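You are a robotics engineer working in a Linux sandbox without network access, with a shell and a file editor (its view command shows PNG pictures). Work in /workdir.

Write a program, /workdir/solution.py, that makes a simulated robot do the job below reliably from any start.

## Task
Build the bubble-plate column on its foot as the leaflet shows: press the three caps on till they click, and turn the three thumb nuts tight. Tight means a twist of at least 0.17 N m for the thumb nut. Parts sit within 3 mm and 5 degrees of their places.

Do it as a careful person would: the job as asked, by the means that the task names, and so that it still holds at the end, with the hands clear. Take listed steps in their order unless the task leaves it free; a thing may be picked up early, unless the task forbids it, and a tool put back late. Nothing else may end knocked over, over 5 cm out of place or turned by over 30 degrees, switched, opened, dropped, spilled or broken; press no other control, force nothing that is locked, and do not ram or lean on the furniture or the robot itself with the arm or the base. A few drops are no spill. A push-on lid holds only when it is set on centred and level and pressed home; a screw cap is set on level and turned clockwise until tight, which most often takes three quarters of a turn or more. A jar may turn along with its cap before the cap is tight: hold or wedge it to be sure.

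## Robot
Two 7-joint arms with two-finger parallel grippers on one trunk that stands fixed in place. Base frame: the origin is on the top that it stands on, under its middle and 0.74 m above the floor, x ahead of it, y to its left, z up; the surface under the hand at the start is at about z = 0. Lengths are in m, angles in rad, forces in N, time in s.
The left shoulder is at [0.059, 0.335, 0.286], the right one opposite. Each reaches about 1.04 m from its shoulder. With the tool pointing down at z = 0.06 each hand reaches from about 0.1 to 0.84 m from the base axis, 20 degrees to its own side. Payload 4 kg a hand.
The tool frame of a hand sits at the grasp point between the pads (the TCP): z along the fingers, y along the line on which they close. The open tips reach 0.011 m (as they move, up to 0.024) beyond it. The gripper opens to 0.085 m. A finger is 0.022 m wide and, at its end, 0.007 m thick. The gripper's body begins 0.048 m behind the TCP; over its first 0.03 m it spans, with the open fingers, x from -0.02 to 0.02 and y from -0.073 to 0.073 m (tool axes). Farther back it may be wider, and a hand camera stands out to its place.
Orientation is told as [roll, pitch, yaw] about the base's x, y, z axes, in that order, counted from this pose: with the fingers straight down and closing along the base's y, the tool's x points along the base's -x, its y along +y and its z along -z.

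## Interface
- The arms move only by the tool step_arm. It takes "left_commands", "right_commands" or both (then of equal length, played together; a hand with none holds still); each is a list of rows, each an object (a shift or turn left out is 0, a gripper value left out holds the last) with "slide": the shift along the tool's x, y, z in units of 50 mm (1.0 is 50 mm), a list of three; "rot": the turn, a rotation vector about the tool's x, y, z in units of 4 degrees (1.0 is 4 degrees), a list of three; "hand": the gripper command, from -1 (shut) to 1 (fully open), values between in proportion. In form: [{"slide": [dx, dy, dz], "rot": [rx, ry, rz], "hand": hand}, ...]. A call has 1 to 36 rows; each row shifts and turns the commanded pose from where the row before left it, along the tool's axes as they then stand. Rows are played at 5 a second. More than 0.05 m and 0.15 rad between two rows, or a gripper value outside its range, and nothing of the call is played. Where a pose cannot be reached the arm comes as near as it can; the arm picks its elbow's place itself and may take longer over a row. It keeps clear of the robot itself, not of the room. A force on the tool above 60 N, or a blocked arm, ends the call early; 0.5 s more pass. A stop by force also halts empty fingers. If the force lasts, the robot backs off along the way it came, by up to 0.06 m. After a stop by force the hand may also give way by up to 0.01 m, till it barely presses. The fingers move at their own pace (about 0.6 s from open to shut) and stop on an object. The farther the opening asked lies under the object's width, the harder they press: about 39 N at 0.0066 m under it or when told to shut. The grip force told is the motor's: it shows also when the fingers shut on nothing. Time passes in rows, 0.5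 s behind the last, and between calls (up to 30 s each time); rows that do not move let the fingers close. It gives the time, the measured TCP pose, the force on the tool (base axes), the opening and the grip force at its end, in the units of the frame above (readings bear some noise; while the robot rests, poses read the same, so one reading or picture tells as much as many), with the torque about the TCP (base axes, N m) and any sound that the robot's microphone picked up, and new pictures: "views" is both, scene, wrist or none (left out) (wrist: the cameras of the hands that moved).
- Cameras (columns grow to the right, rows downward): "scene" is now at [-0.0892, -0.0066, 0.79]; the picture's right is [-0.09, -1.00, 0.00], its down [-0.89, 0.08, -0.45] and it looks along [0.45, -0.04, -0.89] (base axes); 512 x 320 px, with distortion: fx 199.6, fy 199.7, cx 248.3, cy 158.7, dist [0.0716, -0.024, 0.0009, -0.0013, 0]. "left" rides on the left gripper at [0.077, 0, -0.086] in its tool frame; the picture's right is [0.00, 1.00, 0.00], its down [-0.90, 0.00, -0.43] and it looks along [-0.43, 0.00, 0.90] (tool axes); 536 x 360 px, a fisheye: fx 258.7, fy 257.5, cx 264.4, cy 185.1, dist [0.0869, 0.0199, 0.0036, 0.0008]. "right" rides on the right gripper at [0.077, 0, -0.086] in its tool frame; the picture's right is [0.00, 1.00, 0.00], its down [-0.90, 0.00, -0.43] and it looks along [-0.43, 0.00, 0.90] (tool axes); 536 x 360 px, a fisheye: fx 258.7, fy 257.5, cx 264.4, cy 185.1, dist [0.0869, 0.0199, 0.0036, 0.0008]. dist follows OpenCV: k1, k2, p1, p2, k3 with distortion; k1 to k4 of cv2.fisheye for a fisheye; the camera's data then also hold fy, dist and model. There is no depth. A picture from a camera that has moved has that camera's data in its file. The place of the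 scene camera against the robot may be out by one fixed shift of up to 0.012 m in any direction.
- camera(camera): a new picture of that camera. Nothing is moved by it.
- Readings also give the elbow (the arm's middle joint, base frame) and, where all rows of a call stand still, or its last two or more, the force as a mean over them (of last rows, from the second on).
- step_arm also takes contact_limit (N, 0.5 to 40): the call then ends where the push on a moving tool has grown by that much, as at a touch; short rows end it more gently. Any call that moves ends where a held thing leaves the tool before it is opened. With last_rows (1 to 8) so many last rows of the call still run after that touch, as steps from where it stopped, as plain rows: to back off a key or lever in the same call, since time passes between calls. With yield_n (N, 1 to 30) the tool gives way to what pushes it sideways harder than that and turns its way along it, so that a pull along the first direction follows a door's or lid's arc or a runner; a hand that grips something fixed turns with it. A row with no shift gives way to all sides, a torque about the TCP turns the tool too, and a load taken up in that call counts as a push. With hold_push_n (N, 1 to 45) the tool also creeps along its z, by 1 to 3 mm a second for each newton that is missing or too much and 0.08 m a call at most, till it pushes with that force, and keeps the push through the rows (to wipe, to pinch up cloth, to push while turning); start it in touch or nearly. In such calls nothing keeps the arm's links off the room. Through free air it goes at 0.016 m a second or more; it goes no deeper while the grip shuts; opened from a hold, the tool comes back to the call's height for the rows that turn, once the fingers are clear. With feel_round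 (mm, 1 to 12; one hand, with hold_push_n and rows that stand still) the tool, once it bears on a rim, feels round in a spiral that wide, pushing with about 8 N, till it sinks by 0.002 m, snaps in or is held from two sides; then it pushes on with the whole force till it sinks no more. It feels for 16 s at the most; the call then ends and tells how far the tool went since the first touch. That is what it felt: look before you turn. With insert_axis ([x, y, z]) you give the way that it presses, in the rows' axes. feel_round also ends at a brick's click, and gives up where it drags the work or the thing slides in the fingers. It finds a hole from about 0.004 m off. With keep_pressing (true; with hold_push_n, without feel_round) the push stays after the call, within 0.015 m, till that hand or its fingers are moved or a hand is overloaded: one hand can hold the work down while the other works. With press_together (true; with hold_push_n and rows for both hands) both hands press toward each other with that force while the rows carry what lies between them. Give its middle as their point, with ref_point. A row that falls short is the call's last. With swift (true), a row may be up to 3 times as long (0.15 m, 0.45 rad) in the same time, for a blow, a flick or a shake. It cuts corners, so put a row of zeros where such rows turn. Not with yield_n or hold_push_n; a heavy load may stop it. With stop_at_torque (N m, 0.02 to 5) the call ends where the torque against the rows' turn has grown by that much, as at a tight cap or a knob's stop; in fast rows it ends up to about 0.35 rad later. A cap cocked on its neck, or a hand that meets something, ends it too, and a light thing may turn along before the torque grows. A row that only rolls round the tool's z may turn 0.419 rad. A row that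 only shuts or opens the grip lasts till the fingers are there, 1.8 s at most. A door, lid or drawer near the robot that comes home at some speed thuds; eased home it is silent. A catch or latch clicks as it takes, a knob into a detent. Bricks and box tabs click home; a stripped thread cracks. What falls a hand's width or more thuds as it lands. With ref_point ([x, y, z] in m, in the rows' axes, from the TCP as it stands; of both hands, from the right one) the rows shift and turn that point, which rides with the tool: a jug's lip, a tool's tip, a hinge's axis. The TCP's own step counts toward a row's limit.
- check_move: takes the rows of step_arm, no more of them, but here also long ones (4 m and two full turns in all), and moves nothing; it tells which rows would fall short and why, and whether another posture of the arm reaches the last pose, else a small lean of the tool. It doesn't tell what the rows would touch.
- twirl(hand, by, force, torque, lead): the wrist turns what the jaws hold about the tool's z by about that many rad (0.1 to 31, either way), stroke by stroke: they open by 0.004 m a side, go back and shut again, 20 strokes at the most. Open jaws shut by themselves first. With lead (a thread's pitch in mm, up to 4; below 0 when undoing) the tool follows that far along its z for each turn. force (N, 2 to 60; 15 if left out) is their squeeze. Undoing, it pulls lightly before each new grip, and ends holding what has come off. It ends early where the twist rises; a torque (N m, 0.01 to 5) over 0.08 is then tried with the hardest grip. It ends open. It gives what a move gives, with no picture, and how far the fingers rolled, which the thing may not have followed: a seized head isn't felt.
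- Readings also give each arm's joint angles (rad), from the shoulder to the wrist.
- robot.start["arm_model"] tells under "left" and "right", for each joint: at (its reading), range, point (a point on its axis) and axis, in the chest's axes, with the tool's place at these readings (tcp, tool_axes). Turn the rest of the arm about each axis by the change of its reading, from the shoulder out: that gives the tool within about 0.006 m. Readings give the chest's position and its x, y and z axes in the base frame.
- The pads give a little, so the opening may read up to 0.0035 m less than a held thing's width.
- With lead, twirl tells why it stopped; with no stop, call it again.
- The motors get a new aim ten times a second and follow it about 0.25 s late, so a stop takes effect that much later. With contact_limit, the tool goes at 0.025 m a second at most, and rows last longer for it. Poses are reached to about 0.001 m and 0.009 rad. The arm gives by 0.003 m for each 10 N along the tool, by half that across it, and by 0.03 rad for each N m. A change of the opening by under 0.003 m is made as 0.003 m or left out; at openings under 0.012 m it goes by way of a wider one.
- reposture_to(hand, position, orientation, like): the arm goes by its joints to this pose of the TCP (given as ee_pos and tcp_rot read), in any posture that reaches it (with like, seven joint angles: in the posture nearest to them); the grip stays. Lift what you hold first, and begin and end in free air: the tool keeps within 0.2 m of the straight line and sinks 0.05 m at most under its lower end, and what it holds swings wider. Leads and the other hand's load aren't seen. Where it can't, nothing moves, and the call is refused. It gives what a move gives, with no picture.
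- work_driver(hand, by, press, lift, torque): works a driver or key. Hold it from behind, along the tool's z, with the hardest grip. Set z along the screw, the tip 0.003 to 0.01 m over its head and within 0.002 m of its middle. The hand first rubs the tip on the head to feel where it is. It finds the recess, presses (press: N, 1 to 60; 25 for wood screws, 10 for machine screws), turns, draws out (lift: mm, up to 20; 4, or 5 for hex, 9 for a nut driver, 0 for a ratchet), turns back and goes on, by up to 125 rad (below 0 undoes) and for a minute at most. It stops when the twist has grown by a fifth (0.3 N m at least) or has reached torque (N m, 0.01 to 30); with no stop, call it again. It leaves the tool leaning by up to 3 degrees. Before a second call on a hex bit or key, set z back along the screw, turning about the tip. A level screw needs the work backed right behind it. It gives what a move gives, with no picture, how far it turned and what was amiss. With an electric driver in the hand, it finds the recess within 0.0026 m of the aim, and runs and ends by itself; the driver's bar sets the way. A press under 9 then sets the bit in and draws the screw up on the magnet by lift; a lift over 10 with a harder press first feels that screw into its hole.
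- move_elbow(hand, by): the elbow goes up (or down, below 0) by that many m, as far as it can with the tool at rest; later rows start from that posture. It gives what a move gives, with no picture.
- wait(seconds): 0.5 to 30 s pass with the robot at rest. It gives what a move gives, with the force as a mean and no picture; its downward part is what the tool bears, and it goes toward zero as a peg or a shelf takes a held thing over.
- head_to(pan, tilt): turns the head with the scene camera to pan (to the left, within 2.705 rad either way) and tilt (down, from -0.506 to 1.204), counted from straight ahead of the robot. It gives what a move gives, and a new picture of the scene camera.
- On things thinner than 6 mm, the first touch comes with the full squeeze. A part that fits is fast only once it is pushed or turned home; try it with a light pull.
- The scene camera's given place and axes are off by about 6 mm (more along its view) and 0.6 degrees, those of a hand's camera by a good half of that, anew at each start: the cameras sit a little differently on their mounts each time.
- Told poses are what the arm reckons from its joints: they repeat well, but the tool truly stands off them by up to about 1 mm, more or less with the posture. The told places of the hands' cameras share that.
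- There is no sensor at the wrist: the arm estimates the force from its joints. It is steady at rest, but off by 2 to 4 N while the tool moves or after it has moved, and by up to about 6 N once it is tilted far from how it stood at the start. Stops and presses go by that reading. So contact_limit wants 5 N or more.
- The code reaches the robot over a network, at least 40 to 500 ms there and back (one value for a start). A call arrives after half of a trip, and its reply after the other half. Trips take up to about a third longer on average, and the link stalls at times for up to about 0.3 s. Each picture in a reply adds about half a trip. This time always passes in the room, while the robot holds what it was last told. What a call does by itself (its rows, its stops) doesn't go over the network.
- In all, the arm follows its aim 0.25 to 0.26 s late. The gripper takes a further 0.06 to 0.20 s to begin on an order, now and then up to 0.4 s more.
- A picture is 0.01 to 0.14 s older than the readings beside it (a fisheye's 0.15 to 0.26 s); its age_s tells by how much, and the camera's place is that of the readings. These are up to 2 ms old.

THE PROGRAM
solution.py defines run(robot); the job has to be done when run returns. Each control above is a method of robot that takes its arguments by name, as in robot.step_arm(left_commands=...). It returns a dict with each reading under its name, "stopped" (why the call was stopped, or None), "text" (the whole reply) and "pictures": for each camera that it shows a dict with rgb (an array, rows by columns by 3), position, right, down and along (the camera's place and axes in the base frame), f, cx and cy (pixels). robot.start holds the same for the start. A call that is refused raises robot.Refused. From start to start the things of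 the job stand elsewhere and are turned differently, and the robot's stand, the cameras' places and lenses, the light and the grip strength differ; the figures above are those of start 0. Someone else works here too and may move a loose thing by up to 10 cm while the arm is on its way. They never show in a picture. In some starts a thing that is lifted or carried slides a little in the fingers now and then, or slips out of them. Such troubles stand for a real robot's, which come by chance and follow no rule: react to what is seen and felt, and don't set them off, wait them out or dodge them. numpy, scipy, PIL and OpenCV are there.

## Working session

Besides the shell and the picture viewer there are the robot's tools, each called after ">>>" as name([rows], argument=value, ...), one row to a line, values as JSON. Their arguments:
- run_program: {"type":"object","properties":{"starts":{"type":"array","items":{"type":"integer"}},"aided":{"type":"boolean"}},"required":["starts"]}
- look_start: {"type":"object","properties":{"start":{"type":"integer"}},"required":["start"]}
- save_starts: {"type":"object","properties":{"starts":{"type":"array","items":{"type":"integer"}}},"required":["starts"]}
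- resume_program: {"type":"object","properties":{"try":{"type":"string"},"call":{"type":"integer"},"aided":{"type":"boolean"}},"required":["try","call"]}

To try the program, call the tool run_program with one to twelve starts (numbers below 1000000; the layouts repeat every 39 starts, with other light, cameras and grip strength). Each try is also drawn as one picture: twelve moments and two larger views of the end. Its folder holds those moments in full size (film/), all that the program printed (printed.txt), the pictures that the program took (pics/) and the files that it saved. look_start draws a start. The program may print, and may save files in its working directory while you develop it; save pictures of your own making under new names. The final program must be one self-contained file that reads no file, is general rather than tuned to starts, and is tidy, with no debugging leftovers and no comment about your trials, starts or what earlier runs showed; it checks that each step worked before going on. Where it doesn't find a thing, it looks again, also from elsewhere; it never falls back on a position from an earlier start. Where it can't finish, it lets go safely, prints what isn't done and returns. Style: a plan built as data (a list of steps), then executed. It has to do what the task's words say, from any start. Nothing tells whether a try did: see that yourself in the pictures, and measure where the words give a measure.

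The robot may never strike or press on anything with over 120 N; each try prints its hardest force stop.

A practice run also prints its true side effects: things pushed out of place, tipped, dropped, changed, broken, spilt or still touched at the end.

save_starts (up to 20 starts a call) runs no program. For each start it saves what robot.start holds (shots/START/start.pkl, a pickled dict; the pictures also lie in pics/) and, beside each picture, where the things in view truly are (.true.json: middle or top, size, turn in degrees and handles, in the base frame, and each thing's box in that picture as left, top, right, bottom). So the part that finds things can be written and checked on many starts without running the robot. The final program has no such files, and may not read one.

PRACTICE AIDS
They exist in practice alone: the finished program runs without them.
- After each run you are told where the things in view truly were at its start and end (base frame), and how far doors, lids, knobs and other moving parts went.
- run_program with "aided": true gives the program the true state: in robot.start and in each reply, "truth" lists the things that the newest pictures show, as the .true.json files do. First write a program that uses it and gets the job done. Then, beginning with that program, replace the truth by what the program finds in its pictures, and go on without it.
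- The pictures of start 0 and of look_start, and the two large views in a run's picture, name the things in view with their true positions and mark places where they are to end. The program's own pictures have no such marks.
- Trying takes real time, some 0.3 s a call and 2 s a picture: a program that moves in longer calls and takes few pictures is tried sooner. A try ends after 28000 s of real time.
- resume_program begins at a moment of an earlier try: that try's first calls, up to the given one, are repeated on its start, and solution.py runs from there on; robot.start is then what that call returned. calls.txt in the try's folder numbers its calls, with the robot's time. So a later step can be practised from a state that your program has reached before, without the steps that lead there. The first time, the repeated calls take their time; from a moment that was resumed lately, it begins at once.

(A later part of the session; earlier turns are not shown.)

```bash
cd /workdir; cat src/h_grasp.py
```

```text
# ---------------------------------------------------------------- taking hold and setting down

@dataclass(frozen=True)
class Hold:
    """Where a part can be pinched, in millimetres: upright strips (bottom, top) at a place, the part's width there,
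    heights for the finger tips when they come from above, the best first, and how far the tool may lean."""
    place: tuple
    strips: tuple
    width: float
    tips: tuple
    most_lean: int
    yaws: tuple = (0,)


HOLDS = {PLATE: Hold((10.25, 0), ((9, 18),), 44.4, (9.5, 12), 45, (0, 180)),
         PIPE: Hold((0, 0), ((24, 48), (0, 16)), 12.4, (34, 38, 42), 150),
         CAP: Hold((0, 0), ((0, 19),), 19.6, (10, 12, 6), 150),
         GLASS: Hold((0, 0), ((35, 70),), 75, (50, 58), 45),
         GASKET: Hold((0, 34.5), ((6, 10),), 11.5, (2, 4.5, 6), 30, (0, 180)),
         FLANGE: Hold((0, 0), ((10, 36),), 35, (14, 22), 45, tuple(range(0, 120, 20))),
         NUT: Hold((0, 0), ((6, 16),), 23.8, (5.5, 8, 10), 150)}
IN_HAND = np.array([0.6 * MM, 3 * MM, 0.5 * MM, 0.3 * DEG, 0.3 * DEG, 0])
SLIDING = np.array([4 * MM, 1 * MM, 4 * MM, 1 * DEG, 4 * DEG, 0])


@dataclass
class Grasp:
    cost: float
    arm: Arm = None
    tool: np.ndarray = None
    grip: np.ndarray = None
    opening: float = 0.0
    goal: np.ndarray = None


def width_of(shape):
    return round(HOLDS[shape].width * MM, 4)


def turns_of(shape):
    """The turns about its own axis that leave a part as it was."""
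    return [spin(angle) for angle in np.arange(0, TURN - 1e-6, shape.period or 4 * DEG)]


def pinched(shape, strip, grip):
    """The length of the strip that lies between the pads, as a share of what is needed to hold the part well."""
    points = np.array([[*HOLDS[shape].place, z] for z in np.arange(strip[0] + 0.5, strip[1])]) * MM
    x, _, z = apply(inverse(grip), points).T
    return ((np.abs(x) < 9.5 * MM) & (z < tip_reach(width_of(shape)))).sum() / min(len(points), 10)


@lru_cache(maxsize=None)
def grips(shape, slanted):
    """Tool poses in the part's own axes that hold it, each with a cost."""
    hold, width, found = HOLDS[shape], width_of(shape), []
    ways = [(0.3 * rank, hold.strips[0], tip, 0, 0) for rank, tip in enumerate(hold.tips)]
    for strip, lean, depth in itertools.product(hold.strips * slanted, range(-hold.most_lean, hold.most_lean + 1, 15), (8, 5, 2)):
        heights = np.mean(strip) + np.array([0, 0.25 * np.ptp(strip) * np.sign(np.cos(lean * DEG))])
        ways += [(0.4 + (8 - depth) / 10, strip, height, lean, depth) for height in heights if lean]
    for (cost, strip, height, lean, depth), yaw, aside in itertools.product(ways, hold.yaws, (0, 4, -4, 8, -8)):
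        grip = (pose(np.array([*hold.place, height]) * MM) @ spin(yaw * DEG) @ pose(rotation=rot([0, lean * DEG, 0]))
                @ DOWN @ pose([aside * MM, 0, depth * MM - tip_reach(width)]))
        share, skin = pinched(shape, strip, grip), apply(inverse(grip), shape.skin)
        if share >= 0.5 and gaps(skin, hand_boxes(round(width + 5 * MM, 4))).min() > 0.7 * MM:
            found.append((cost + (aside / 8) ** 2 + max(0, 1 - share), grip))
    return found


def plan_grasp(world, thing, goals, slanted):
    """The easiest way to take a thing such that the same grip can set it at a goal; goals are given with their arms."""
    shape, best, choices = thing.shape, Grasp(np.inf), []
    rooms = {arm: world.room(arm, but=[thing]) for arm, _ in goals}
    turns = np.array(turns_of(shape))
    for cost, grip in grips(shape, slanted):
        least = sum(min(map(slant_cost, place @ turns @ grip)) for place in (thing.pose, goals[0][1]))
        choices.append((cost + least, cost, grip))
    for least, cost, grip in sorted(choices, key=lambda choice: choice[0]):
        if least >= best.cost - 0.15:
            break
        picks = {arm: room.easiest(thing.pose @ turns @ grip, width_of(shape)) for arm, room in rooms.items()}
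        for arm, goal in goals:
            taking, tool, opening = picks[arm]
            if cost + taking < best.cost:
                total = cost + taking + rooms[arm].easiest(goal @ turns @ grip, width_of(shape))[0]
                best = Grasp(total, arm, tool, grip, opening, goal) if total < best.cost else best
    note("  grasp", shape.name, best.arm and (best.arm.name, round(best.cost, 2), best.opening, tell(inverse(thing.pose) @ best.tool @ DOWN), "tool", tell(best.tool @ DOWN)))  #D
    return best


def track(world, thing, views):
    """Fits the thing anew to these views. The last one must still show it in its place."""
    others = around(thing.middle, world.things(thing))
    leeway = np.minimum(leeway_of(thing) + TURNING * bool(thing.shape.period), [1, 1, 0.5 * MM, 1, 1, 1])
    last = refine(thing, views[-1:], leeway, others, (4, 2.5, 1.5))
    note("    track", thing.shape.name, np.round((last.middle - thing.middle) / MM, 1), round(last.support, 2), round(credit(last, views[-1:], others), 2))  #D
    if credit(last, views[-1:], others) < 0.7 * LIKELY or apart(last.middle, thing.middle) > 4 * MM:
        world.lose(thing)
        raise Trouble(f"the {thing.shape.name} is no longer in its place")
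    thing.pose = refine(thing, views, leeway, others, (2.5, 1.5)).pose
    note("     ->", tell(thing.pose), versus(thing))  #D


def way_out(world, thing):
    """The least sideways shift that gets a thing out from under whatever hangs over it."""
    skin = thing.skin[::len(thing.skin) // 600 + 1]
    points = np.vstack([other.skin for other in world.column + world.loose])
    points = points[(points[:, 2] > skin[:, 2].min() + 0.01) & (np.hypot(*(points - thing.middle)[:, :2].T) < 0.12)]
    tree = cKDTree(points[:, :2])
    for shift in sorted(disc(0.04, 4 * MM), key=np.linalg.norm) if len(points) else ():
        distances, nearest = tree.query((skin + shift)[:, :2])
        if not ((distances < 3 * MM) & (points[nearest, 2] > skin[:, 2])).any():
            return shift
    return np.zeros(3)


def fit_load(world, arm, view, start, leeway, reaches):
    """The held part's pose in the tool's axes, as the view shows it."""
    turning = TURNING * bool(start.shape.period)
    fit = refine(Thing(start.shape, view.tool @ start.pose), [view], leeway + turning, world.column, reaches, view.tool[:3, :3])
    return Thing(fit.shape, inverse(view.tool) @ fit.pose, fit.support)


def take(world, thing, views, grasp):
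    """Picks the thing up, with a look at it before each move."""
    arm, shape, grip = grasp.arm, thing.shape, grasp.grip
    thing.pose = grasp.tool @ inverse(grip)
    views = [view for view in views if view.arm is arm]
    world.travel(arm, world.room(arm).clear_of(grasp.tool, -grasp.tool[:3, 2], grasp.opening), grasp.opening)
    for back in (0.008 + shape.height - HOLDS[shape].tips[0] * MM, 0.0):
        views.append(arm.picture())
        track(world, thing, views)
        arm.creep(thing.pose @ grip @ pose([0, 0, -back]), 4 * MM if back else 2 * MM)
    views.append(arm.picture())
    track(world, thing, views)
    arm.grip(0)
    arm.rest()
    if abs(arm.width - width_of(shape)) > 3 * MM:
        raise Trouble(f"the fingers did not close on the {shape.name}")
    view = arm.picture()
    arm.load = fit_load(world, arm, view, Thing(shape, inverse(view.tool) @ thing.pose), IN_HAND, (4, 2.5, 1.5))
    arm.sighting = fit_load(world, arm, view, arm.load, SLIDING, (2, 1.5, 1.5))
    note("    held", tell(DOWN @ arm.load.pose), round(arm.load.support, 2), "planned", tell(DOWN @ inverse(grip)), "free", tell(DOWN @ arm.sighting.pose))  #D
    world.lose(thing)
    shift = way_out(world, thing)
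    for step in [3 * MM * UP, shift, 8 * MM * UP] if shift.any() else [10 * MM * UP]:
        arm.go(shifted(arm.aim, step), 3 * MM)
    arm.go(world.room(arm).clear_of(arm.aim, UP, arm.width), 0.01)


def check_load(world, arm):
    """Looks how the part sits in the fingers now, since it may have slid."""
    shape, before = arm.load.shape, arm.sighting
    if abs(arm.width - width_of(shape)) > 4 * MM:
        raise Trouble(f"the {shape.name} has left the fingers")
    view = arm.picture()
    now = fit_load(world, arm, view, before, SLIDING, (2, 1.5, 1.5))
    if now.support < 0.8 * before.support:
        shifts = disc(0.012, MM)[:, [0, 2, 1]] @ view.tool[:3, :3].T
        guesses = [slid(Thing(shape, view.tool @ pose(rotation=rot([0, pitch * DEG, 0])) @ before.pose), [view], shifts, world.column)
                   for pitch in range(-20, 21, 4)]
        guess = max(guesses, key=lambda thing: thing.support)
        wide = fit_load(world, arm, view, Thing(shape, inverse(view.tool) @ guess.pose), SLIDING, (3, 2, 1.5, 1.5))
        now = max(now, wide, key=lambda thing: thing.support)
    change = now.pose @ inverse(before.pose)
    note("    load", np.round((now.middle - before.middle) / MM, 1), np.round(rotvec(change) / DEG, 1), round(before.support, 2), round(now.support, 2), versus(Thing(shape, view.tool @ arm.load.pose)))  #D
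    if now.support < 0.5 * before.support:
        raise Trouble(f"the {shape.name} is not to be seen in the fingers")
    shift, ray = now.middle - before.middle, unit(before.middle - CAMERA_MOUNT[:3, 3])
    if np.linalg.norm(np.cross(shift, ray)) > 0.45 * MM or abs(shift @ ray) > 3 * MM or np.linalg.norm(rotvec(change)) > 2 * DEG:
        note("    SLID")  #D
        arm.load, arm.sighting = Thing(shape, change @ arm.load.pose), now
    return view


def bring(world, arm, goal, entry, blind=False):
    """Carries the held part to just above the height where it enters its place.

    Gives the tool's pose with the part at the goal, and the opening that lets it go there.
    """
    shape, room = arm.load.shape, world.room(arm)
    turns, chosen = [goal @ turn for turn in turns_of(shape)], None
    for stage in ("away", "over", "near"):
        held = arm.load
        if stage != "away" and not blind:
            check_load(world, arm)
        if chosen is None or arm.load is not held:
            _, tool, opening = room.easiest([T @ inverse(arm.load.pose) for T in turns], width_of(shape))
            if tool is None:
                raise Trouble(f"the {shape.name} sits badly in the fingers")
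            chosen = tool
        over = room.clear_of(shifted(chosen, (entry - goal[2, 3]) * UP), UP, arm.width)
        if stage == "away":
            world.travel(arm, over)
        else:
            if np.linalg.norm(rotvec(inverse(arm.aim) @ chosen)) > 12 * DEG:
                arm.go(room.clear_of(arm.aim, UP, arm.width), 0.01)
                world.travel(arm, over)
            arm.go(pose([*chosen[:2, 3], arm.aim[2, 3]], chosen[:3, :3]), 0.005)
            arm.creep(shifted(chosen, (entry - goal[2, 3] + (0.01 if stage == "over" else 0.004)) * UP), 4 * MM)
    return chosen, opening


def lower(arm, tool, slack, searches=0):
    """Lowers the held part until it is borne with the tool at this pose, feeling for the way in where it sticks."""
    def height():
        return (arm.pose - tool)[2, 3]

    arm.aim, track = arm.pose, tool
    for attempt in range(searches + 1):
        if attempt:
            arm.push(10, feel_round=4)
            track = arm.aim
            note("    felt", np.round((arm.pose - tool)[:3, 3] / MM, 1))  #D
        ends = [(max(height() - 0.012, 0), MM), (0.008, 3 * MM), (-slack - 4 * MM, MM)]
        for end, stride in ends if not attempt or height() > slack else ():
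            if end < height() and arm.touch(pose([*track[:2, 3], tool[2, 3] + end], track[:3, :3]), stride):
                break
        note("    lower", np.round((arm.pose - tool)[:3, 3] / MM, 1))  #D
        if abs(arm.width - width_of(arm.load.shape)) > 4 * MM or apart(arm.pose, tool) > 5 * MM:
            raise Trouble(f"the {arm.load.shape.name} has slid off its place")
        if height() < -slack - 2 * MM:
            raise Trouble(f"nothing bears the {arm.load.shape.name}")
        if height() < slack:
            return
    raise Trouble(f"the {arm.load.shape.name} does not go down into its place")


def let_go(world, arm, opening):
    """Opens the fingers and backs away; gives the part as it was left."""
    thing = Thing(arm.load.shape, arm.pose @ arm.load.pose, SURE)
    arm.grip(opening)
    arm.load = None
    world.loose.append(thing)
    withdraw(world, arm)
    return thing


def withdraw(world, arm):
    way = UP if arm.load else -arm.aim[:3, 2]
    arm.follow(arm.line(shifted(arm.aim, 0.012 * way)), 3 * MM)
    arm.follow(arm.line(world.room(arm).clear_of(arm.aim, way, arm.width)), 0.01)
    arm.rest()
    arm.aim = arm.pose


def leave_load(world, arm):
    """As a last resort, lowers the held part onto whatever is under it and lets go."""
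    arm.touch(shifted(arm.aim, -arm.aim[2, 3] * UP), 2 * MM)
    let_go(world, arm, arm.width + 8 * MM)


def free_spots(world, shape, but=None):
    """Free places on the mat for a part, those first that both arms reach well."""
    spots = ground((0.1, -0.5), (0.7, 0.5), 0.02).reshape(-1, 3)
    spots = spots[(world.table.margin(spots) > 0.12) & (world.table.to_wall(spots) > 0.25)]
    taken = np.vstack([world.clutter, *(thing.skin for thing in world.things(but))])
    space = cKDTree(taken[:, :2]).query(spots[:, :2])[0] - shape.radius
    reach = sum(((np.hypot(*(spots - arm.shoulder)[:, :2].T) - 0.47) / 0.2) ** 4 for arm in world.arms)
    crowd = np.maximum(0, 0.19 - np.hypot(*(spots - world.column[0].pose[:3, 3])[:, :2].T)) / 0.03
    cost = np.minimum(reach, 3 + 0.1 * reach) + crowd + (np.maximum(0, 0.08 - space) / 0.03) ** 2
    return spots[space > 0.03][np.argsort(cost[space > 0.03])]


def set_down(world, arm, goal, blind=False):
    """Puts the held part on the mat; blind, it does so without knowing just how the part sits in the fingers."""
    slack = 0.03 if blind else 4 * MM
    tool, opening = bring(world, arm, shifted(goal, slack * UP), goal[2, 3] + slack, blind)
    idle = arm.borne
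    lower(arm, shifted(tool, -slack * UP), slack)
    arm.ease(idle)
    let_go(world, arm, opening)


def clear_spot(world, shape):
    """A free place for a part, checked by a close look."""
    for _ in range(3):
        spots = free_spots(world, shape)
        if len(spots) == 0:
            break
        world.inspect(spots[0], 0.25, 0.13)
        if any(apart(spots[0], spot) < 1e-6 for spot in free_spots(world, shape)[:20]):
            return spots[0]
    raise Trouble("there is no free spot on the mat")


def plan_aside(world, thing, spot):
    """A grasp that stands the thing on the spot, or else lays it there such that the next one can stand it up."""
    def plan(start, goal):
        return plan_grasp(world, start, [(arm, goal) for arm in world.arms], True)

    grasp = plan(thing, pose(spot))
    if grasp.arm is None and thing.shape in TILTS:
        shape, tilt = thing.shape, TILTS[thing.shape][0]
        yaws = sorted(np.arange(0, TURN, 45 * DEG), key=lambda yaw: plan(resting(shape, spot, 0.0, tilt, yaw), pose(spot)).cost)
        for short in (0, 15 * DEG):
            if grasp.arm is None:
                grasps = [plan(thing, resting(shape, spot, 0.0, tilt + short, yaw).pose) for yaw in yaws[:4]]
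                grasp = min(grasps, key=lambda choice: choice.cost)
    return grasp


def stand_aside(world, thing, make_room=True):
    """Moves a part toward standing upright on a free spot, where it can be taken straight from above."""
    spot = clear_spot(world, thing.shape)
    thing, views = world.locate(thing.shape, thing.middle)
    grasp = plan_aside(world, thing, spot)
    neighbours = [other for other in world.loose if other is not thing and make_room]
    if grasp.arm is not None:
        take(world, thing, views, grasp)
        set_down(world, grasp.arm, grasp.goal)
    elif neighbours:
        stand_aside(world, min(neighbours, key=lambda other: apart(other.middle, thing.middle) - other.shape.radius), False)
    else:
        raise Trouble(f"there is no way to take the {thing.shape.name}")
```

```bash
cd /workdir; cat src/i_steps.py src/j_run.py src/z_debug.py; cat /tmp/drop.py; cat tools/sm.py tools/lg.sh tools/ed.py
```

```text
# ---------------------------------------------------------------- the steps

@dataclass(frozen=True)
class Seat:
    """A part's place, in millimetres: the height of its underside there and where it first meets the column,
    how much higher it may stop, and its offset from the axis of the part that centres it."""
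    shape: Shape
    base: Shape
    height: float
    entry: float
    slack: float
    radius: float = 0.0
    angle: float = 0.0


THREAD = 1 * MM
NUT_DOWN, NUT_TIGHT = 128.4 * MM, 127 * MM
TIGHT, SQUEEZE, FACET_RISE = 0.22, 27, 0.5 * MM


def seen_by(world, arm):
    """From the column's poses to the same as this arm reckons them."""
    return arm.foot @ inverse(world.column[0].pose)


def seat_pose(world, seat):
    base = next(thing for thing in world.column if thing.shape is seat.base)
    yaw = yaw_of(world.column[0].pose)
    yaw += wrap(yaw_of(base.pose) - yaw, TURN / 3) if base.shape.period else 0.0
    place = base.pose[:3, 3] * [1, 1, 0] + polar(seat.radius * MM, yaw + seat.angle * DEG, seat.height * MM)
    return pose(place) @ spin(yaw)


def builders(world):
    return [arm for arm in world.arms if arm.foot is not None]


def examine(world, seat, arms=None, least=LIKELY):
    """The part in or near its seat as close views show it, or None."""
    goal = seat_pose(world, seat)
    target = apply(goal, seat.shape.middle)
    top = max(thing.skin[:, 2].max() for thing in world.column + [Thing(seat.shape, goal)])
    views = world.look_round(target, top + 0.125 - target[2], arms or builders(world))
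    views = [view for view in views if view.arm is views[-1].arm]
    if not views:
        raise Trouble("the column cannot be looked at")
    frame = seen_by(world, views[0].arm)
    others = [Thing(thing.shape, frame @ thing.pose) for thing in world.column if thing is not world.seated.get(seat)]
    shifts = np.vstack([disc(2 * MM, MM) + [0, 0, z * MM] for z in np.arange(-7, seat.entry - seat.height + 3)])
    leeway = np.array([3 * MM, 3 * MM, 3 * MM, 3 * DEG, 3 * DEG, 3 * DEG * bool(seat.shape.period)])
    fit = refine(slid(Thing(seat.shape, frame @ goal), views, shifts, others), views, leeway, others, (2.5, 1.5, 1.5))
    fit = Thing(fit.shape, inverse(frame) @ fit.pose, credit(fit, views, others) if fit.shape is not GLASS else fit.support)
    note("  examined", seat.shape.name, tell(inverse(goal) @ fit.pose), round(fit.support, 2), versus(fit))  #D
    return fit if fit.support > least else None


def confirm(world, seat, arms=None, least=LIKELY):
    """Looks whether the part sits in its seat, and if so counts it as a part of the column."""
    fit, goal = examine(world, seat, arms, least), seat_pose(world, seat)
    if fit is None:
        return False
    world.loose = [thing for thing in world.loose if thing.shape is not fit.shape or apart(thing.middle, fit.middle) > 0.015]
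    if apart(fit.pose, goal) > 2.5 * MM or not -5 * MM < (fit.pose - goal)[2, 3] < seat.slack * MM or tilt_of(fit.pose) > 4.5 * DEG:
        world.loose.append(fit)
        return False
    world.seated[seat] = Thing(fit.shape, pose([*fit.pose[:2, 3], goal[2, 3]]) @ spin(yaw_of(fit.pose)), fit.support)
    world.column.append(world.seated[seat])
    return True


def clear_foot(world):
    """Takes out whatever lies in the foot."""
    while inside := [thing for thing in world.loose if apart(thing.middle, world.column[0].pose) < RING.radius]:
        stand_aside(world, inside[0])


def fetch(world, seat):
    """Gets a part for this seat into a hand that can set it in; gives that arm."""
    for most in (2.8, np.inf, np.inf, np.inf, np.inf):
        thing, views = world.locate(seat.shape)
        goals = [(arm, seen_by(world, arm) @ seat_pose(world, seat)) for arm in builders(world)]
        grasp = plan_grasp(world, thing, goals, False)
        if grasp.cost < most:
            take(world, thing, views, grasp)
            return grasp.arm
        stand_aside(world, thing)
    raise Trouble(f"there is no way to bring the {seat.shape.name} to its place")


def clicks(arm):
    return any(word in sound for sound in arm.heard for word in ("snap", "click"))


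def set_in(world, seat):
    """Puts a part into its seat; a cap is pressed on before it is let go."""
    if seat in world.tried and confirm(world, seat, least=SURE):
        return
    arm = fetch(world, seat)
    tool, opening = bring(world, arm, seen_by(world, arm) @ seat_pose(world, seat), seat.entry * MM)
    world.tried.add(seat)
    idle = arm.borne
    arm.heard.clear()
    lower(arm, tool, seat.slack * MM, searches=3)
    if seat.shape is CAP and not clicks(arm):
        arm.push(26)
    if seat.shape is CAP and clicks(arm):
        world.clicked.add(seat)
    arm.ease(idle)
    let_go(world, arm, opening)
    if not confirm(world, seat, [arm]):
        raise Trouble(f"the {seat.shape.name} does not sit in its place")


def reach_for(world, thing, height, width):
    """Brings the arm that has it easiest down over a part of the column, its finger tips to this height."""
    choices = []
    for arm in builders(world):
        place = apply(seen_by(world, arm), thing.pose[:3, 3] * [1, 1, 0]) + (height + tip_reach(width)) * UP
        poses = [pose(place) @ spin(yaw) @ DOWN for yaw in np.arange(0, TURN, 6 * DEG)]
        cost, tool, opening = world.room(arm, but=[thing]).easiest(poses, width)
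        choices.append((cost + 0.3 * arm.parked, arm, tool, opening))
    _, arm, tool, opening = min(choices, key=lambda choice: choice[0])
    if tool is None:
        raise Trouble(f"the {thing.shape.name} cannot be reached")
    opening = opening if width else 0.0
    world.travel(arm, world.room(arm).clear_of(tool, UP, opening), opening)
    arm.creep(shifted(tool, 0.014 * UP), 4 * MM)
    arm.creep(tool)
    return arm


def press_home(world, seat):
    """Presses a cap that has not clicked yet with the shut finger tips."""
    if seat in world.clicked:
        return
    cap = world.seated[seat]
    arm = reach_for(world, cap, cap.pose[2, 3] + CAP.height + 6 * MM, 0.0)
    idle = arm.borne
    arm.heard.clear()
    arm.touch(shifted(arm.aim, -0.012 * UP))
    for force in (30, 40):
        if not clicks(arm):
            arm.push(force)
    arm.ease(idle)
    withdraw(world, arm)
    if not clicks(arm):
        raise Trouble("the cap does not click")
    world.clicked.add(seat)


def turn_nut(arm, nut, angle, **options):
    """Turns the nut between the fingers clockwise by this angle, or till the twist stops them."""
    rolled, stopped = 0.0, None
    while not stopped and rolled < angle - 0.3:
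        reply = arm.call("twirl", hand=arm.name, by=angle - rolled, lead=THREAD / MM, **options)
        stopped, rolled = reply["stopped"], rolled + max(abs(reply.get("fingers rolled", 0.0)), 0.5)
    arm.aim = arm.pose
    nut.pose[2, 3] = max(nut.pose[2, 3] - rolled / TURN * THREAD, NUT_TIGHT)
    if stopped and "twist" not in stopped:
        raise Trouble(f"turning the nut ended since {stopped}")


def reach_nut(world, nut):
    return reach_for(world, nut, nut.pose[2, 3] + 5.5 * MM, width_of(NUT))


def run_down(world, seat):
    """Turns a nut down its rod until it is just over the flange."""
    nut = world.seated[seat]
    for _ in range(4):
        arm = reach_nut(world, nut)
        turn_nut(arm, nut, max(1.0, (nut.pose[2, 3] - NUT_DOWN) / THREAD * TURN))
        withdraw(world, arm)
        fit = examine(world, seat)
        if fit is None:
            raise Trouble("the nut is not on its rod")
        nut.pose[2, 3] = fit.pose[2, 3]
        if nut.pose[2, 3] < NUT_DOWN + 0.9 * MM:
            return
    raise Trouble("the nut does not run down its rod")


def stands_fast(arm):
    """Whether the nut between the fingers stays put when they turn.

    The wrist's torque reading is too rough for a thumb nut, so the pads serve as a slip clutch: with this squeeze it
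    takes some 0.25 N m to make them ride up over the corners of the nut's facets, which shows in their opening.
    """
    for under in (2 * MM, 5.5 * MM, width_of(NUT)):
        arm.grip(width_of(NUT) - under)
        if arm.reading("grasp_force") >= SQUEEZE:
            break
    if abs(arm.width - width_of(NUT)) > 3 * MM:
        raise Trouble("the fingers did not close on the nut")
    widths = [arm.width]
    while len(widths) < 18 and widths[-1] - min(widths) < FACET_RISE:
        arm.follow([arm.aim @ spin(3.5 * DEG)])
        widths.append(arm.width)
    note("    slip test", arm.reading("grasp_force"), np.round(np.array(widths) / MM, 1))  #D
    arm.grip(width_of(NUT) + 10 * MM)
    return widths[-1] - min(widths) >= FACET_RISE


def tighten(world, seats):
    """Tightens the nuts by turns, a little at a time so that the flange stays level, until all three stand fast."""
    for _ in range(12):
        fast = []
        for nut in map(world.seated.get, seats):
            arm = reach_nut(world, nut)
            fast.append(stands_fast(arm))
            if not fast[-1]:
                turn_nut(arm, nut, 2.6, torque=TIGHT)
            withdraw(world, arm)
        note("  round", fast)  #D
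        if all(fast):
            return
    raise Trouble("the nuts do not get tight")


# ---------------------------------------------------------------- the plan

CAP_SEATS = [Seat(CAP, PLATE, 51, 67, 4, RISER_CIRCLE, angle) for angle in (60, 180, 300)]
NUT_SEATS = [Seat(NUT, FOOT, 133, 136, 1.7, ROD_CIRCLE, angle) for angle in (0, 120, 240)]
PLAN = [
    ("find the foot and the parts", World.take_stock),
    ("clear the foot", clear_foot),
    ("slide the plate down the rods", set_in, Seat(PLATE, FOOT, 48, 136, 2.5)),
    ("put the pipe into the plate", set_in, Seat(PIPE, PLATE, 33, 51, 2.5)),
    *[step for number, seat in enumerate(CAP_SEATS, 1) for step in (
        (f"set cap {number} on its riser", set_in, seat),
        (f"press cap {number} till it clicks", press_home, seat))],
    ("stand the glass on the plate", set_in, Seat(GLASS, PLATE, 50.7, 56, 2.5)),
    ("lay the gasket on the glass", set_in, Seat(GASKET, GLASS, 114, 121, 2.5)),
    ("slide the flange onto the rods", set_in, Seat(FLANGE, FOOT, 124, 136, 2.5)),
    *[step for number, seat in enumerate(NUT_SEATS, 1) for step in (
        (f"set nut {number} on its rod", set_in, seat),
        (f"run nut {number} down", run_down, seat))],
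    ("turn the three nuts tight", tighten, NUT_SEATS),
]
ATTEMPTS = 8


def recover(world, blind):
    """Gets the hands free and clear after a step has gone wrong."""
    for arm in world.arms:
        if arm.parked or world.table is None:
            continue
        arm.rest()
        arm.aim = arm.pose
        if arm.load and arm.width < 3 * MM:
            world.last_seen[arm.load.shape] = arm.pose[:3, 3] * [1, 1, 0]
            arm.load = None
        if not arm.load and arm.reading("grasp_force") > 5:
            arm.grip(arm.width + 8 * MM)
        withdraw(world, arm)
        if arm.load:
            set_down(world, arm, pose(free_spots(world, arm.load.shape)[0]), blind)


def get_clear(world, blind):
    try:
        recover(world, blind)
        return True
    except Trouble as trouble:
        print(f"getting clear: {trouble}")
        note("TROUBLE in recovery", trouble)  #D
        return False


def perform(world, title, action, *arguments):
    """Tries a step until it has worked; tells whether it has."""
    for _ in range(ATTEMPTS):
        try:
            note("STEP", title)  #D
            action(world, *arguments)
            return True
        except Trouble as trouble:
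            print(f"{title}: {trouble}")
            note("TROUBLE", trouble)  #D
        if not any(get_clear(world, blind) for blind in (False, True, True)):
            break
    return False


def stand_back(world):
    for arm in world.arms:
        if arm.load:
            leave_load(world, arm)
        world.park(arm)


def run(robot):
    robot = spy(robot)  #D
    world = World(robot)
    done = len(list(itertools.takewhile(lambda step: perform(world, *step), PLAN)))
    if world.table is not None:
        perform(world, "take the hands away", stand_back)
    if done < len(PLAN):
        print("Not done: " + "; ".join(title for title, *_ in PLAN[done:]))
    else:
        print("The column is built: all three caps clicked and all three nuts are tight.")
    note("END", done, len(PLAN), round(time.process_time()))  #D


import pickle, time  #D
LOG = open("log.txt", "a", buffering=1) if not __name__.startswith("sol_") else None  #D
SHOTS, TRUTH = [], []; np.set_printoptions(suppress=True, legacy="1.25")  #D
def note(*words):  #D
    print(*words, file=LOG)  #D
def tell(T):  #D
    return f"{np.round(T[:3, 3] / MM, 1)} yaw {yaw_of(T) / DEG:.1f} tilt {tilt_of(T) / DEG:.1f}"  #D
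def trace(arm, control, arguments, reply):  #D
    if control == "wait" and not reply.get("heard") and arguments["seconds"] == 0.5: return  #D
    extra = {k: v for k, v in reply.items() if not k.startswith(("left", "right", "chest", "head pan", "time_s", "text", "pictures", "truth", "stopped"))}  #D
    opts = " ".join(f"{k[0] if k.endswith('commands') else k}={len(v) if k.endswith('commands') else v}" for k, v in arguments.items())  #D
    note(f"      [{reply['time_s']:.0f}] {control} {opts} p {tell(arm.pose @ DOWN)} F {arm.reading('contact_force')} w {arm.width} q {np.round(arm.reading('joint angles'), 1)}", (reply["stopped"] or "")[:110], extra or "")  #D
def trace_view(arm, picture):  #D
    packed = dict(picture, rgb=cv2.imencode(".png", picture["rgb"])[1])  #D
    pickle.dump(dict(pic=packed, hand=arm.name, tool=arm.pose, width=arm.width, fix=arm.camera_fix, truth=list(TRUTH)), open(f"v{len(SHOTS):03d}.pkl", "wb"))  #D
    note(f"      picture v{len(SHOTS):03d} {arm.name}")  #D
    SHOTS.append(0)  #D
def spy(robot):  #D
    class Spy:  #D
        def __getattr__(self, name):  #D
            return getattr(robot, name)  #D
        def camera(self, **arguments):  #D
            reply = robot.camera(**arguments)  #D
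            TRUTH[:] = reply.get("truth", [])  #D
            return reply  #D
    return Spy()  #D
def versus(thing):  #D
    near = [t for t in TRUTH if thing.shape.name in t["name"].split()[-1]]  #D
    if not near: return ""  #D
    t = min(near, key=lambda t: np.linalg.norm(thing.middle - t["centre"]))  #D
    return f"TRUE-EST {np.round((t['centre'] - thing.middle) / MM, 1)} yaw {t['yaw']} tilt {t['tilt']}"  #D
def run(robot):
    robot=spy(robot); world=World(robot); rng=np.random.default_rng(int(robot.start['left_ee_pos'][0]*1e4))
    perform(world,*PLAN[0]); perform(world,*PLAN[1])
    used=[]
    def test(world,shape,tilt):
        first=[t for t in world.loose if t.shape is shape]
        if not first: raise Trouble('none')
        thing,views=world.locate(shape,first[rng.integers(len(first))].middle)
        spot=free_spots(world,shape)[0]
        grasp=plan_grasp(world,thing,[(a,pose(spot)) for a in world.arms],False)
        if grasp.arm is None: print(shape.name,'no grasp'); return
        take(world,thing,views,grasp); arm=grasp.arm
        Ts=[pose(spot+0.095*UP,rot(polar(tilt*DEG,a)))@spin(b)@inverse(arm.load.pose) for a in np.arange(0,TURN,0.5) for b in np.arange(0,TURN,0.5)]
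        T=world.room(arm).easiest(Ts,width_of(shape))[1]
        if T is None: raise Trouble('no drop pose')
        world.travel(arm,T); arm.grip(FULL_OPEN); arm.load=None; arm.call('wait',seconds=2.0)
        before=list(world.loose)
        world.last_seen[shape]=spot; world.inspect(spot,0.3,0.2)
        if shape in world.missing(): world.update(world.survey())
        new=[t for t in world.loose if t not in before and t.shape is shape]
        if not new: print(shape.name,'LOST'); return
        thing=new[0]; line=[]
        try:
          for k in range(4):
            thing,views=world.locate(shape,thing.middle)
            line.append(f"{tilt_of(thing.pose)/DEG:.0f}({versus(thing).split()[-1]}) s{thing.support:.2f}")
            note('RESULT',shape.name,tell(thing.pose),thing.support,versus(thing))
            if tilt_of(thing.pose)<12*DEG: break
            stand_aside(world,thing); thing=world.loose[-1]
        finally: print(shape.name,tilt,' > '.join(line))
    for shape,tilt in [(PIPE,20),(NUT,60),(CAP,60),(NUT,60),(CAP,30),(NUT,55),(CAP,50),(NUT,60),(GLASS,15),(GASKET,15)]:
        note('STEP',shape.name,tilt)
        try: test(world,shape,tilt)
        except Trouble as t:
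            print('trouble',t); note('TROUBLE',t); any(get_clear(world,b) for b in (False,True,True))
    stand_back(world); note('END')
"""summary of runs: troubles, slides, feel-rounds"""
import sys,glob,re
for pat in sys.argv[1:]:
  for d in sorted(glob.glob(f'/workdir/runs/{pat}*')):
    L=open(d+'/log.txt').read().split('\n'); step=''; out=[]
    for i,l in enumerate(L):
        if l.startswith('STEP'): step=l[5:]
        tag=None
        if l.startswith('TROUBLE'): tag=l[:90]
        elif 'SLID' in l: tag=re.sub(' +',' ',L[i-1])[:100]
        elif 'felt' in l: tag=re.sub(' +',' ',l)
        elif 'grasp' in l and 'None' in l: tag=l.strip()
        if tag: out.append(f'   {i+1} [{step[:22]}] {tag}')
    print(d.split('/')[-1],L[-2][:40],'rounds',sum(l.startswith('  round') for l in L)); print('\n'.join(out[:14]),end='\n' if out else '')
#!/bin/bash
# usage: lg.sh run from_pattern nlines [all]
f=/workdir/runs/$1/log.txt
if [ "$4" = all ]; then sed -n "/$2/,\$p" $f | grep -v "picture v" | head -$3 | sed 's/  */ /g; s/step_arm //' | cut -c1-230
else sed -n "/$2/,\$p" $f | grep -v "^      " | head -$3 | sed 's/  */ /g' | cut -c1-210; fi
def sub(f,a,b):
    f='/workdir/src/'+[x for x in __import__('os').listdir('/workdir/src') if x.startswith(f+'_')][0]
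    s=open(f).read(); assert s.count(a)==1,(f,a[:60],s.count(a)); open(f,'w').write(s.replace(a,b))
def cut(f,a,b,new=''):
    f='/workdir/src/'+[x for x in __import__('os').listdir('/workdir/src') if x.startswith(f+'_')][0]
    s=open(f).read(); assert s.count(a)==1,(f,a[:60],s.count(a)); i=s.index(a); j=s.index(b,i+1) if b else len(s); open(f,'w').write(s[:i]+new+s[j:])
```

```bash
cd /workdir; ls runs | tail -20; f=$(ls -d runs/037*2)/log.txt; ls -d runs/037*; grep -n "STEP\|RESULT\|TROUBLE\|grasp \|held" runs/037*_2/log.txt 2>/dev/null | head -60 | cut -c1-220
```

```text
028_start25
029_start0
029_start1
029_start25
029_start9
030_start9
031_start9
032_start9
033_start9
034_start11
034_start16
034_start22
034_start4
034_start5
034_start9
035_start9
036_start1
036_start25
037_start2
037_start25
runs/037_start2
runs/037_start25
```

```bash
cd /workdir; cat /tmp/t1.py; cat /tmp/t2.py; cat /tmp/t4.py; cat tools/lib.py; cat tools/vi.py; cat tools/build.py
```

```text
import sys; sys.path.insert(0,'/workdir/tools')
from lib import *
S.note=lambda *a: None
st=load('/workdir/shots/11/start.pkl')
class R: start=st
w=World(R); w.table=table_of('034_start11')
for a in w.arms:
    T=a.from_posture([0.29,a.side*70*DEG,0.38,np.pi,0,0]); e,wr=a.joints(T)
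    hand=T[:3,3]-np.linspace(0.02,WRIST,7)[:,None]*T[:3,2]; L=a.links(e,wr)
    a.berth=np.vstack([hand,L]),np.r_[0.06,.1,.1,.1,.06,.06,.06,[0.075]*len(L)]
w.column=[Thing(FOOT,pose([0.34,0.1,0]))]
w.fixtures.append(Thing(LEAFLET,pose([0.66,0.169,0])))
if __name__=='__main__':
  spot=np.array([0.38,-0.08,0])
  for shape in (NUT,CAP,PIPE):
    print(shape.name,len(grips(shape,True)))
    for tilt in TILTS[shape]+[np.pi]:
      out=[];t0=time.time()
      for yaw in np.arange(0,360,45) if tilt<3 else [0]:
        th=resting(shape,spot,0,tilt,yaw*DEG)
        g=plan_grasp(w,th,[(a,pose(spot)) for a in w.arms],True)
        out.append(f"{yaw}:{g.arm.name[0]}{g.cost:.1f}/{tilt_of(g.grip@DOWN)/DEG:.0f}" if g.arm else f"{yaw}:-")
      print('  ',round(tilt/DEG),*out,f"{time.time()-t0:.0f}s")
      if tilt>3:
        t0=time.time(); g=plan_aside(w,th,spot+[0,-0.1,0]); print('     aside',g.cost,g.arm and (tell(g.goal),tell(g.grip@DOWN)),time.time()-t0)
import sys; sys.path.insert(0,'/workdir/tools')
from lib import *
def get(run,a,b):
    V,T,A=shots(run,a,b)
    for v in V: v.arm.camera_fix=v.fix
    return V,T
if __name__=='__main__':
  ims=[]
  for run,a,b,shape,spot,tilt,yaw in [('036_start25',96,99,CAP,(0.4695,0.179),180,0),('036_start25',109,112,NUT,(0.508,0.0218),180,0),('036_start1',95,98,CAP,(0.122,0.13),90,-111)]:
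    V,T=get(run,a,b)
    th=refine(resting(shape,np.array([*spot,0]),0,tilt*DEG,yaw*DEG),V,RESTING,(),(2,1.5)); print(tell(th.pose),th.support)
    for v in V:
        o=overlay(v,[th],size=200); ims.append(o)
        px=v.project(th.middle[None])[0]; z=200/(np.ptp(outline(th,v)[1],axis=0).max()+20)
        M=np.array([[z,0,100-z*px[0]],[0,z,100-z*px[1]]]); ims.append(cv2.warpAffine(v.lens['rgb'],M,(200,200),flags=cv2.INTER_CUBIC)[::-1,::-1])
  save(tile(ims,6))
import sys,re; sys.path.insert(0,'/tmp')
from t2 import *
S.note=lambda *a:None
rng=np.random.default_rng(0)
for run in sys.argv[1:]:
  p=0
  for l in open(f'/workdir/runs/{run}/log.txt'):
    m=re.match(r'\s+picture v(\d+)',l)
    if m: p=int(m.group(1))
    if l.startswith('RESULT') and l.split()[1] in('cap','nut','pipe'):
        shape=getattr(S,l.split()[1].upper()); xy=np.array([float(x) for x in re.search(r'\[(.*?)\]',l).group(1).split()])*MM
        V,T=get(run,p-2,p+1); t=min((t for t in T if shape.name in t['name'].split()[-1]),key=lambda t:apart(t['centre'],xy))
        c=np.array(t['centre'])*[1,1,0]; t0=time.time()
        F=find_small([shape],c+polar(4*MM,rng.random()*7)+disc(8*MM,2*MM),V,[],(0.0,),True)
        b=max(F,key=lambda f:f.support)
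        print(shape.name,'true',t['tilt'],'|',*(f"{tilt_of(f.pose)/DEG:.0f}:{f.support:.2f}" for f in F),'|',np.round((b.middle-t['centre'])/MM,1),f"{time.time()-t0:.1f}s")
import os; os.environ['OMP_NUM_THREADS']='1'; os.environ['OPENBLAS_NUM_THREADS']='1'
import sys,pickle,time,glob; sys.path.insert(0,'/workdir/tools')
import build
open('/tmp/sol_%d.py'%os.getpid(),'w').write(build.source()); sys.path.insert(0,'/tmp')
S=__import__('sol_%d'%os.getpid()); globals().update({k:v for k,v in vars(S).items() if not k.startswith('__')})
np.set_printoptions(precision=4,suppress=True,linewidth=200); cv2.setNumThreads(1)
def load(f): return pickle.load(open(f,'rb'))
def tile(ims,n):
    ims=list(ims)
    while len(ims)%n: ims.append(ims[0]*0)
    return np.vstack([np.hstack(ims[i:i+n]) for i in range(0,len(ims),n)])
def save(im,name='a'): cv2.imwrite(f'/workdir/v/{name}.png',np.ascontiguousarray(np.clip(im,0,255).astype(np.uint8)[...,::-1]))
class FakeArm:
    def __init__(s,n): s.name=n; s.camera_fix=np.zeros(9)
def survey(f):
    d=load(f if f.endswith('pkl') else f'/workdir/runs/{f}/survey.pkl'); A={n:FakeArm(n) for n in ('left','right')}
    return [View(v['pic'],A[v['hand']],v['tool'],v['width']) for v in d['views']],d['truth'],A,d
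NAMES={'bubble plate':'PLATE','overflow pipe':'PIPE','sight glass':'GLASS','red gasket':'GASKET','brass flange':'FLANGE','bubble cap':'CAP','thumb nut':'NUT','leaflet':'LEAFLET'}
def overlay(view,things,others=(),size=400,pad=10,col=(0,255,0)):
    o=[outline(t,view,[x for x in list(things)+list(others) if x is not t]) for t in things]
    px=np.vstack([x[1] for x in o]); nr=np.vstack([x[2] for x in o])
    if len(px)==0: return np.zeros((size,size,3),np.uint8)
    c=(px.min(0)+px.max(0))/2; z=size/(np.ptp(px,axis=0).max()+2*pad)
    M=np.array([[z,0,size/2-z*c[0]],[0,z,size/2-z*c[1]]]); im=cv2.warpAffine(view.lens['rgb'],M,(size,size),flags=cv2.INTER_CUBIC)
    off,ok=nearest_edges(view,px,nr,1.5)
    for p,f,k in zip(px,off,ok):
        q=p*z+M[:,2]; cv2.circle(im,(int(q[0]*16),int(q[1]*16)),18,col if k and abs(f)<0.6 else (255,0,255),-1,cv2.LINE_AA,4)
    return im[::-1,::-1]
def shots(run,first=0,last=999,A=None):
    A=A or {n:FakeArm(n) for n in ('left','right')}; V=[]; T=[]
    for f in sorted(glob.glob(f'/workdir/runs/{run}/v[0-9]*.pkl'))[first:last]:
        d=load(f); p=dict(d['pic']); p['rgb']=cv2.imdecode(p['rgb'],1)
        v=View(p,A[d['hand']],d['tool'],d['width']); v.truth=d['truth']; v.fix=d['fix']; V.append(v)
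        for t in d['truth']:
            if not any(u['name']==t['name'] and np.allclose(u['centre'],t['centre'],atol=3e-3) for u in T): T.append(t)
    return V,T,A
def table_of(run): return Table(*load(f'/workdir/runs/{run}/table.pkl'))
def fl(im): return np.ascontiguousarray(im.transpose(1,0,*range(2,im.ndim))[::-1,::-1])
import re,sys
def index(run):
    """picture number -> (step, next non-call log line)"""
    out=[];step=''
    L=open(f'/workdir/runs/{run}/log.txt').read().split('\n')
    for i,l in enumerate(L):
        if l.startswith('STEP'): step=l[5:]
        m=re.match(r'\s+picture v(\d+)',l)
        if m:
            nxt=next((x.strip() for x in L[i+1:] if not x.startswith('      ')),'')
            out.append((int(m.group(1)),step,nxt))
    return out
if __name__=='__main__':
    for n,s,x in index(sys.argv[1]):
        if re.search(sys.argv[2],s): print(n,s[:18],'|',x[:70])
import sys,glob,os
def source(debug=True,extra=(),skip=()):
    s=''
    for f in sorted(glob.glob('/workdir/src/*.py')):
        if os.path.basename(f)[0] in skip: continue
        s+=open(f).read()
    for f in extra: s+='\n\n'+open(f).read()
    if not debug:
        s='\n'.join(l for l in s.split('\n') if not l.rstrip().endswith('#D')).rstrip()+'\n'
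    return s
if __name__=='__main__':
    a=sys.argv[1:]
    open('/workdir/solution.py','w').write(source('--final' not in a,[x for x in a if x.endswith('.py')]))
```

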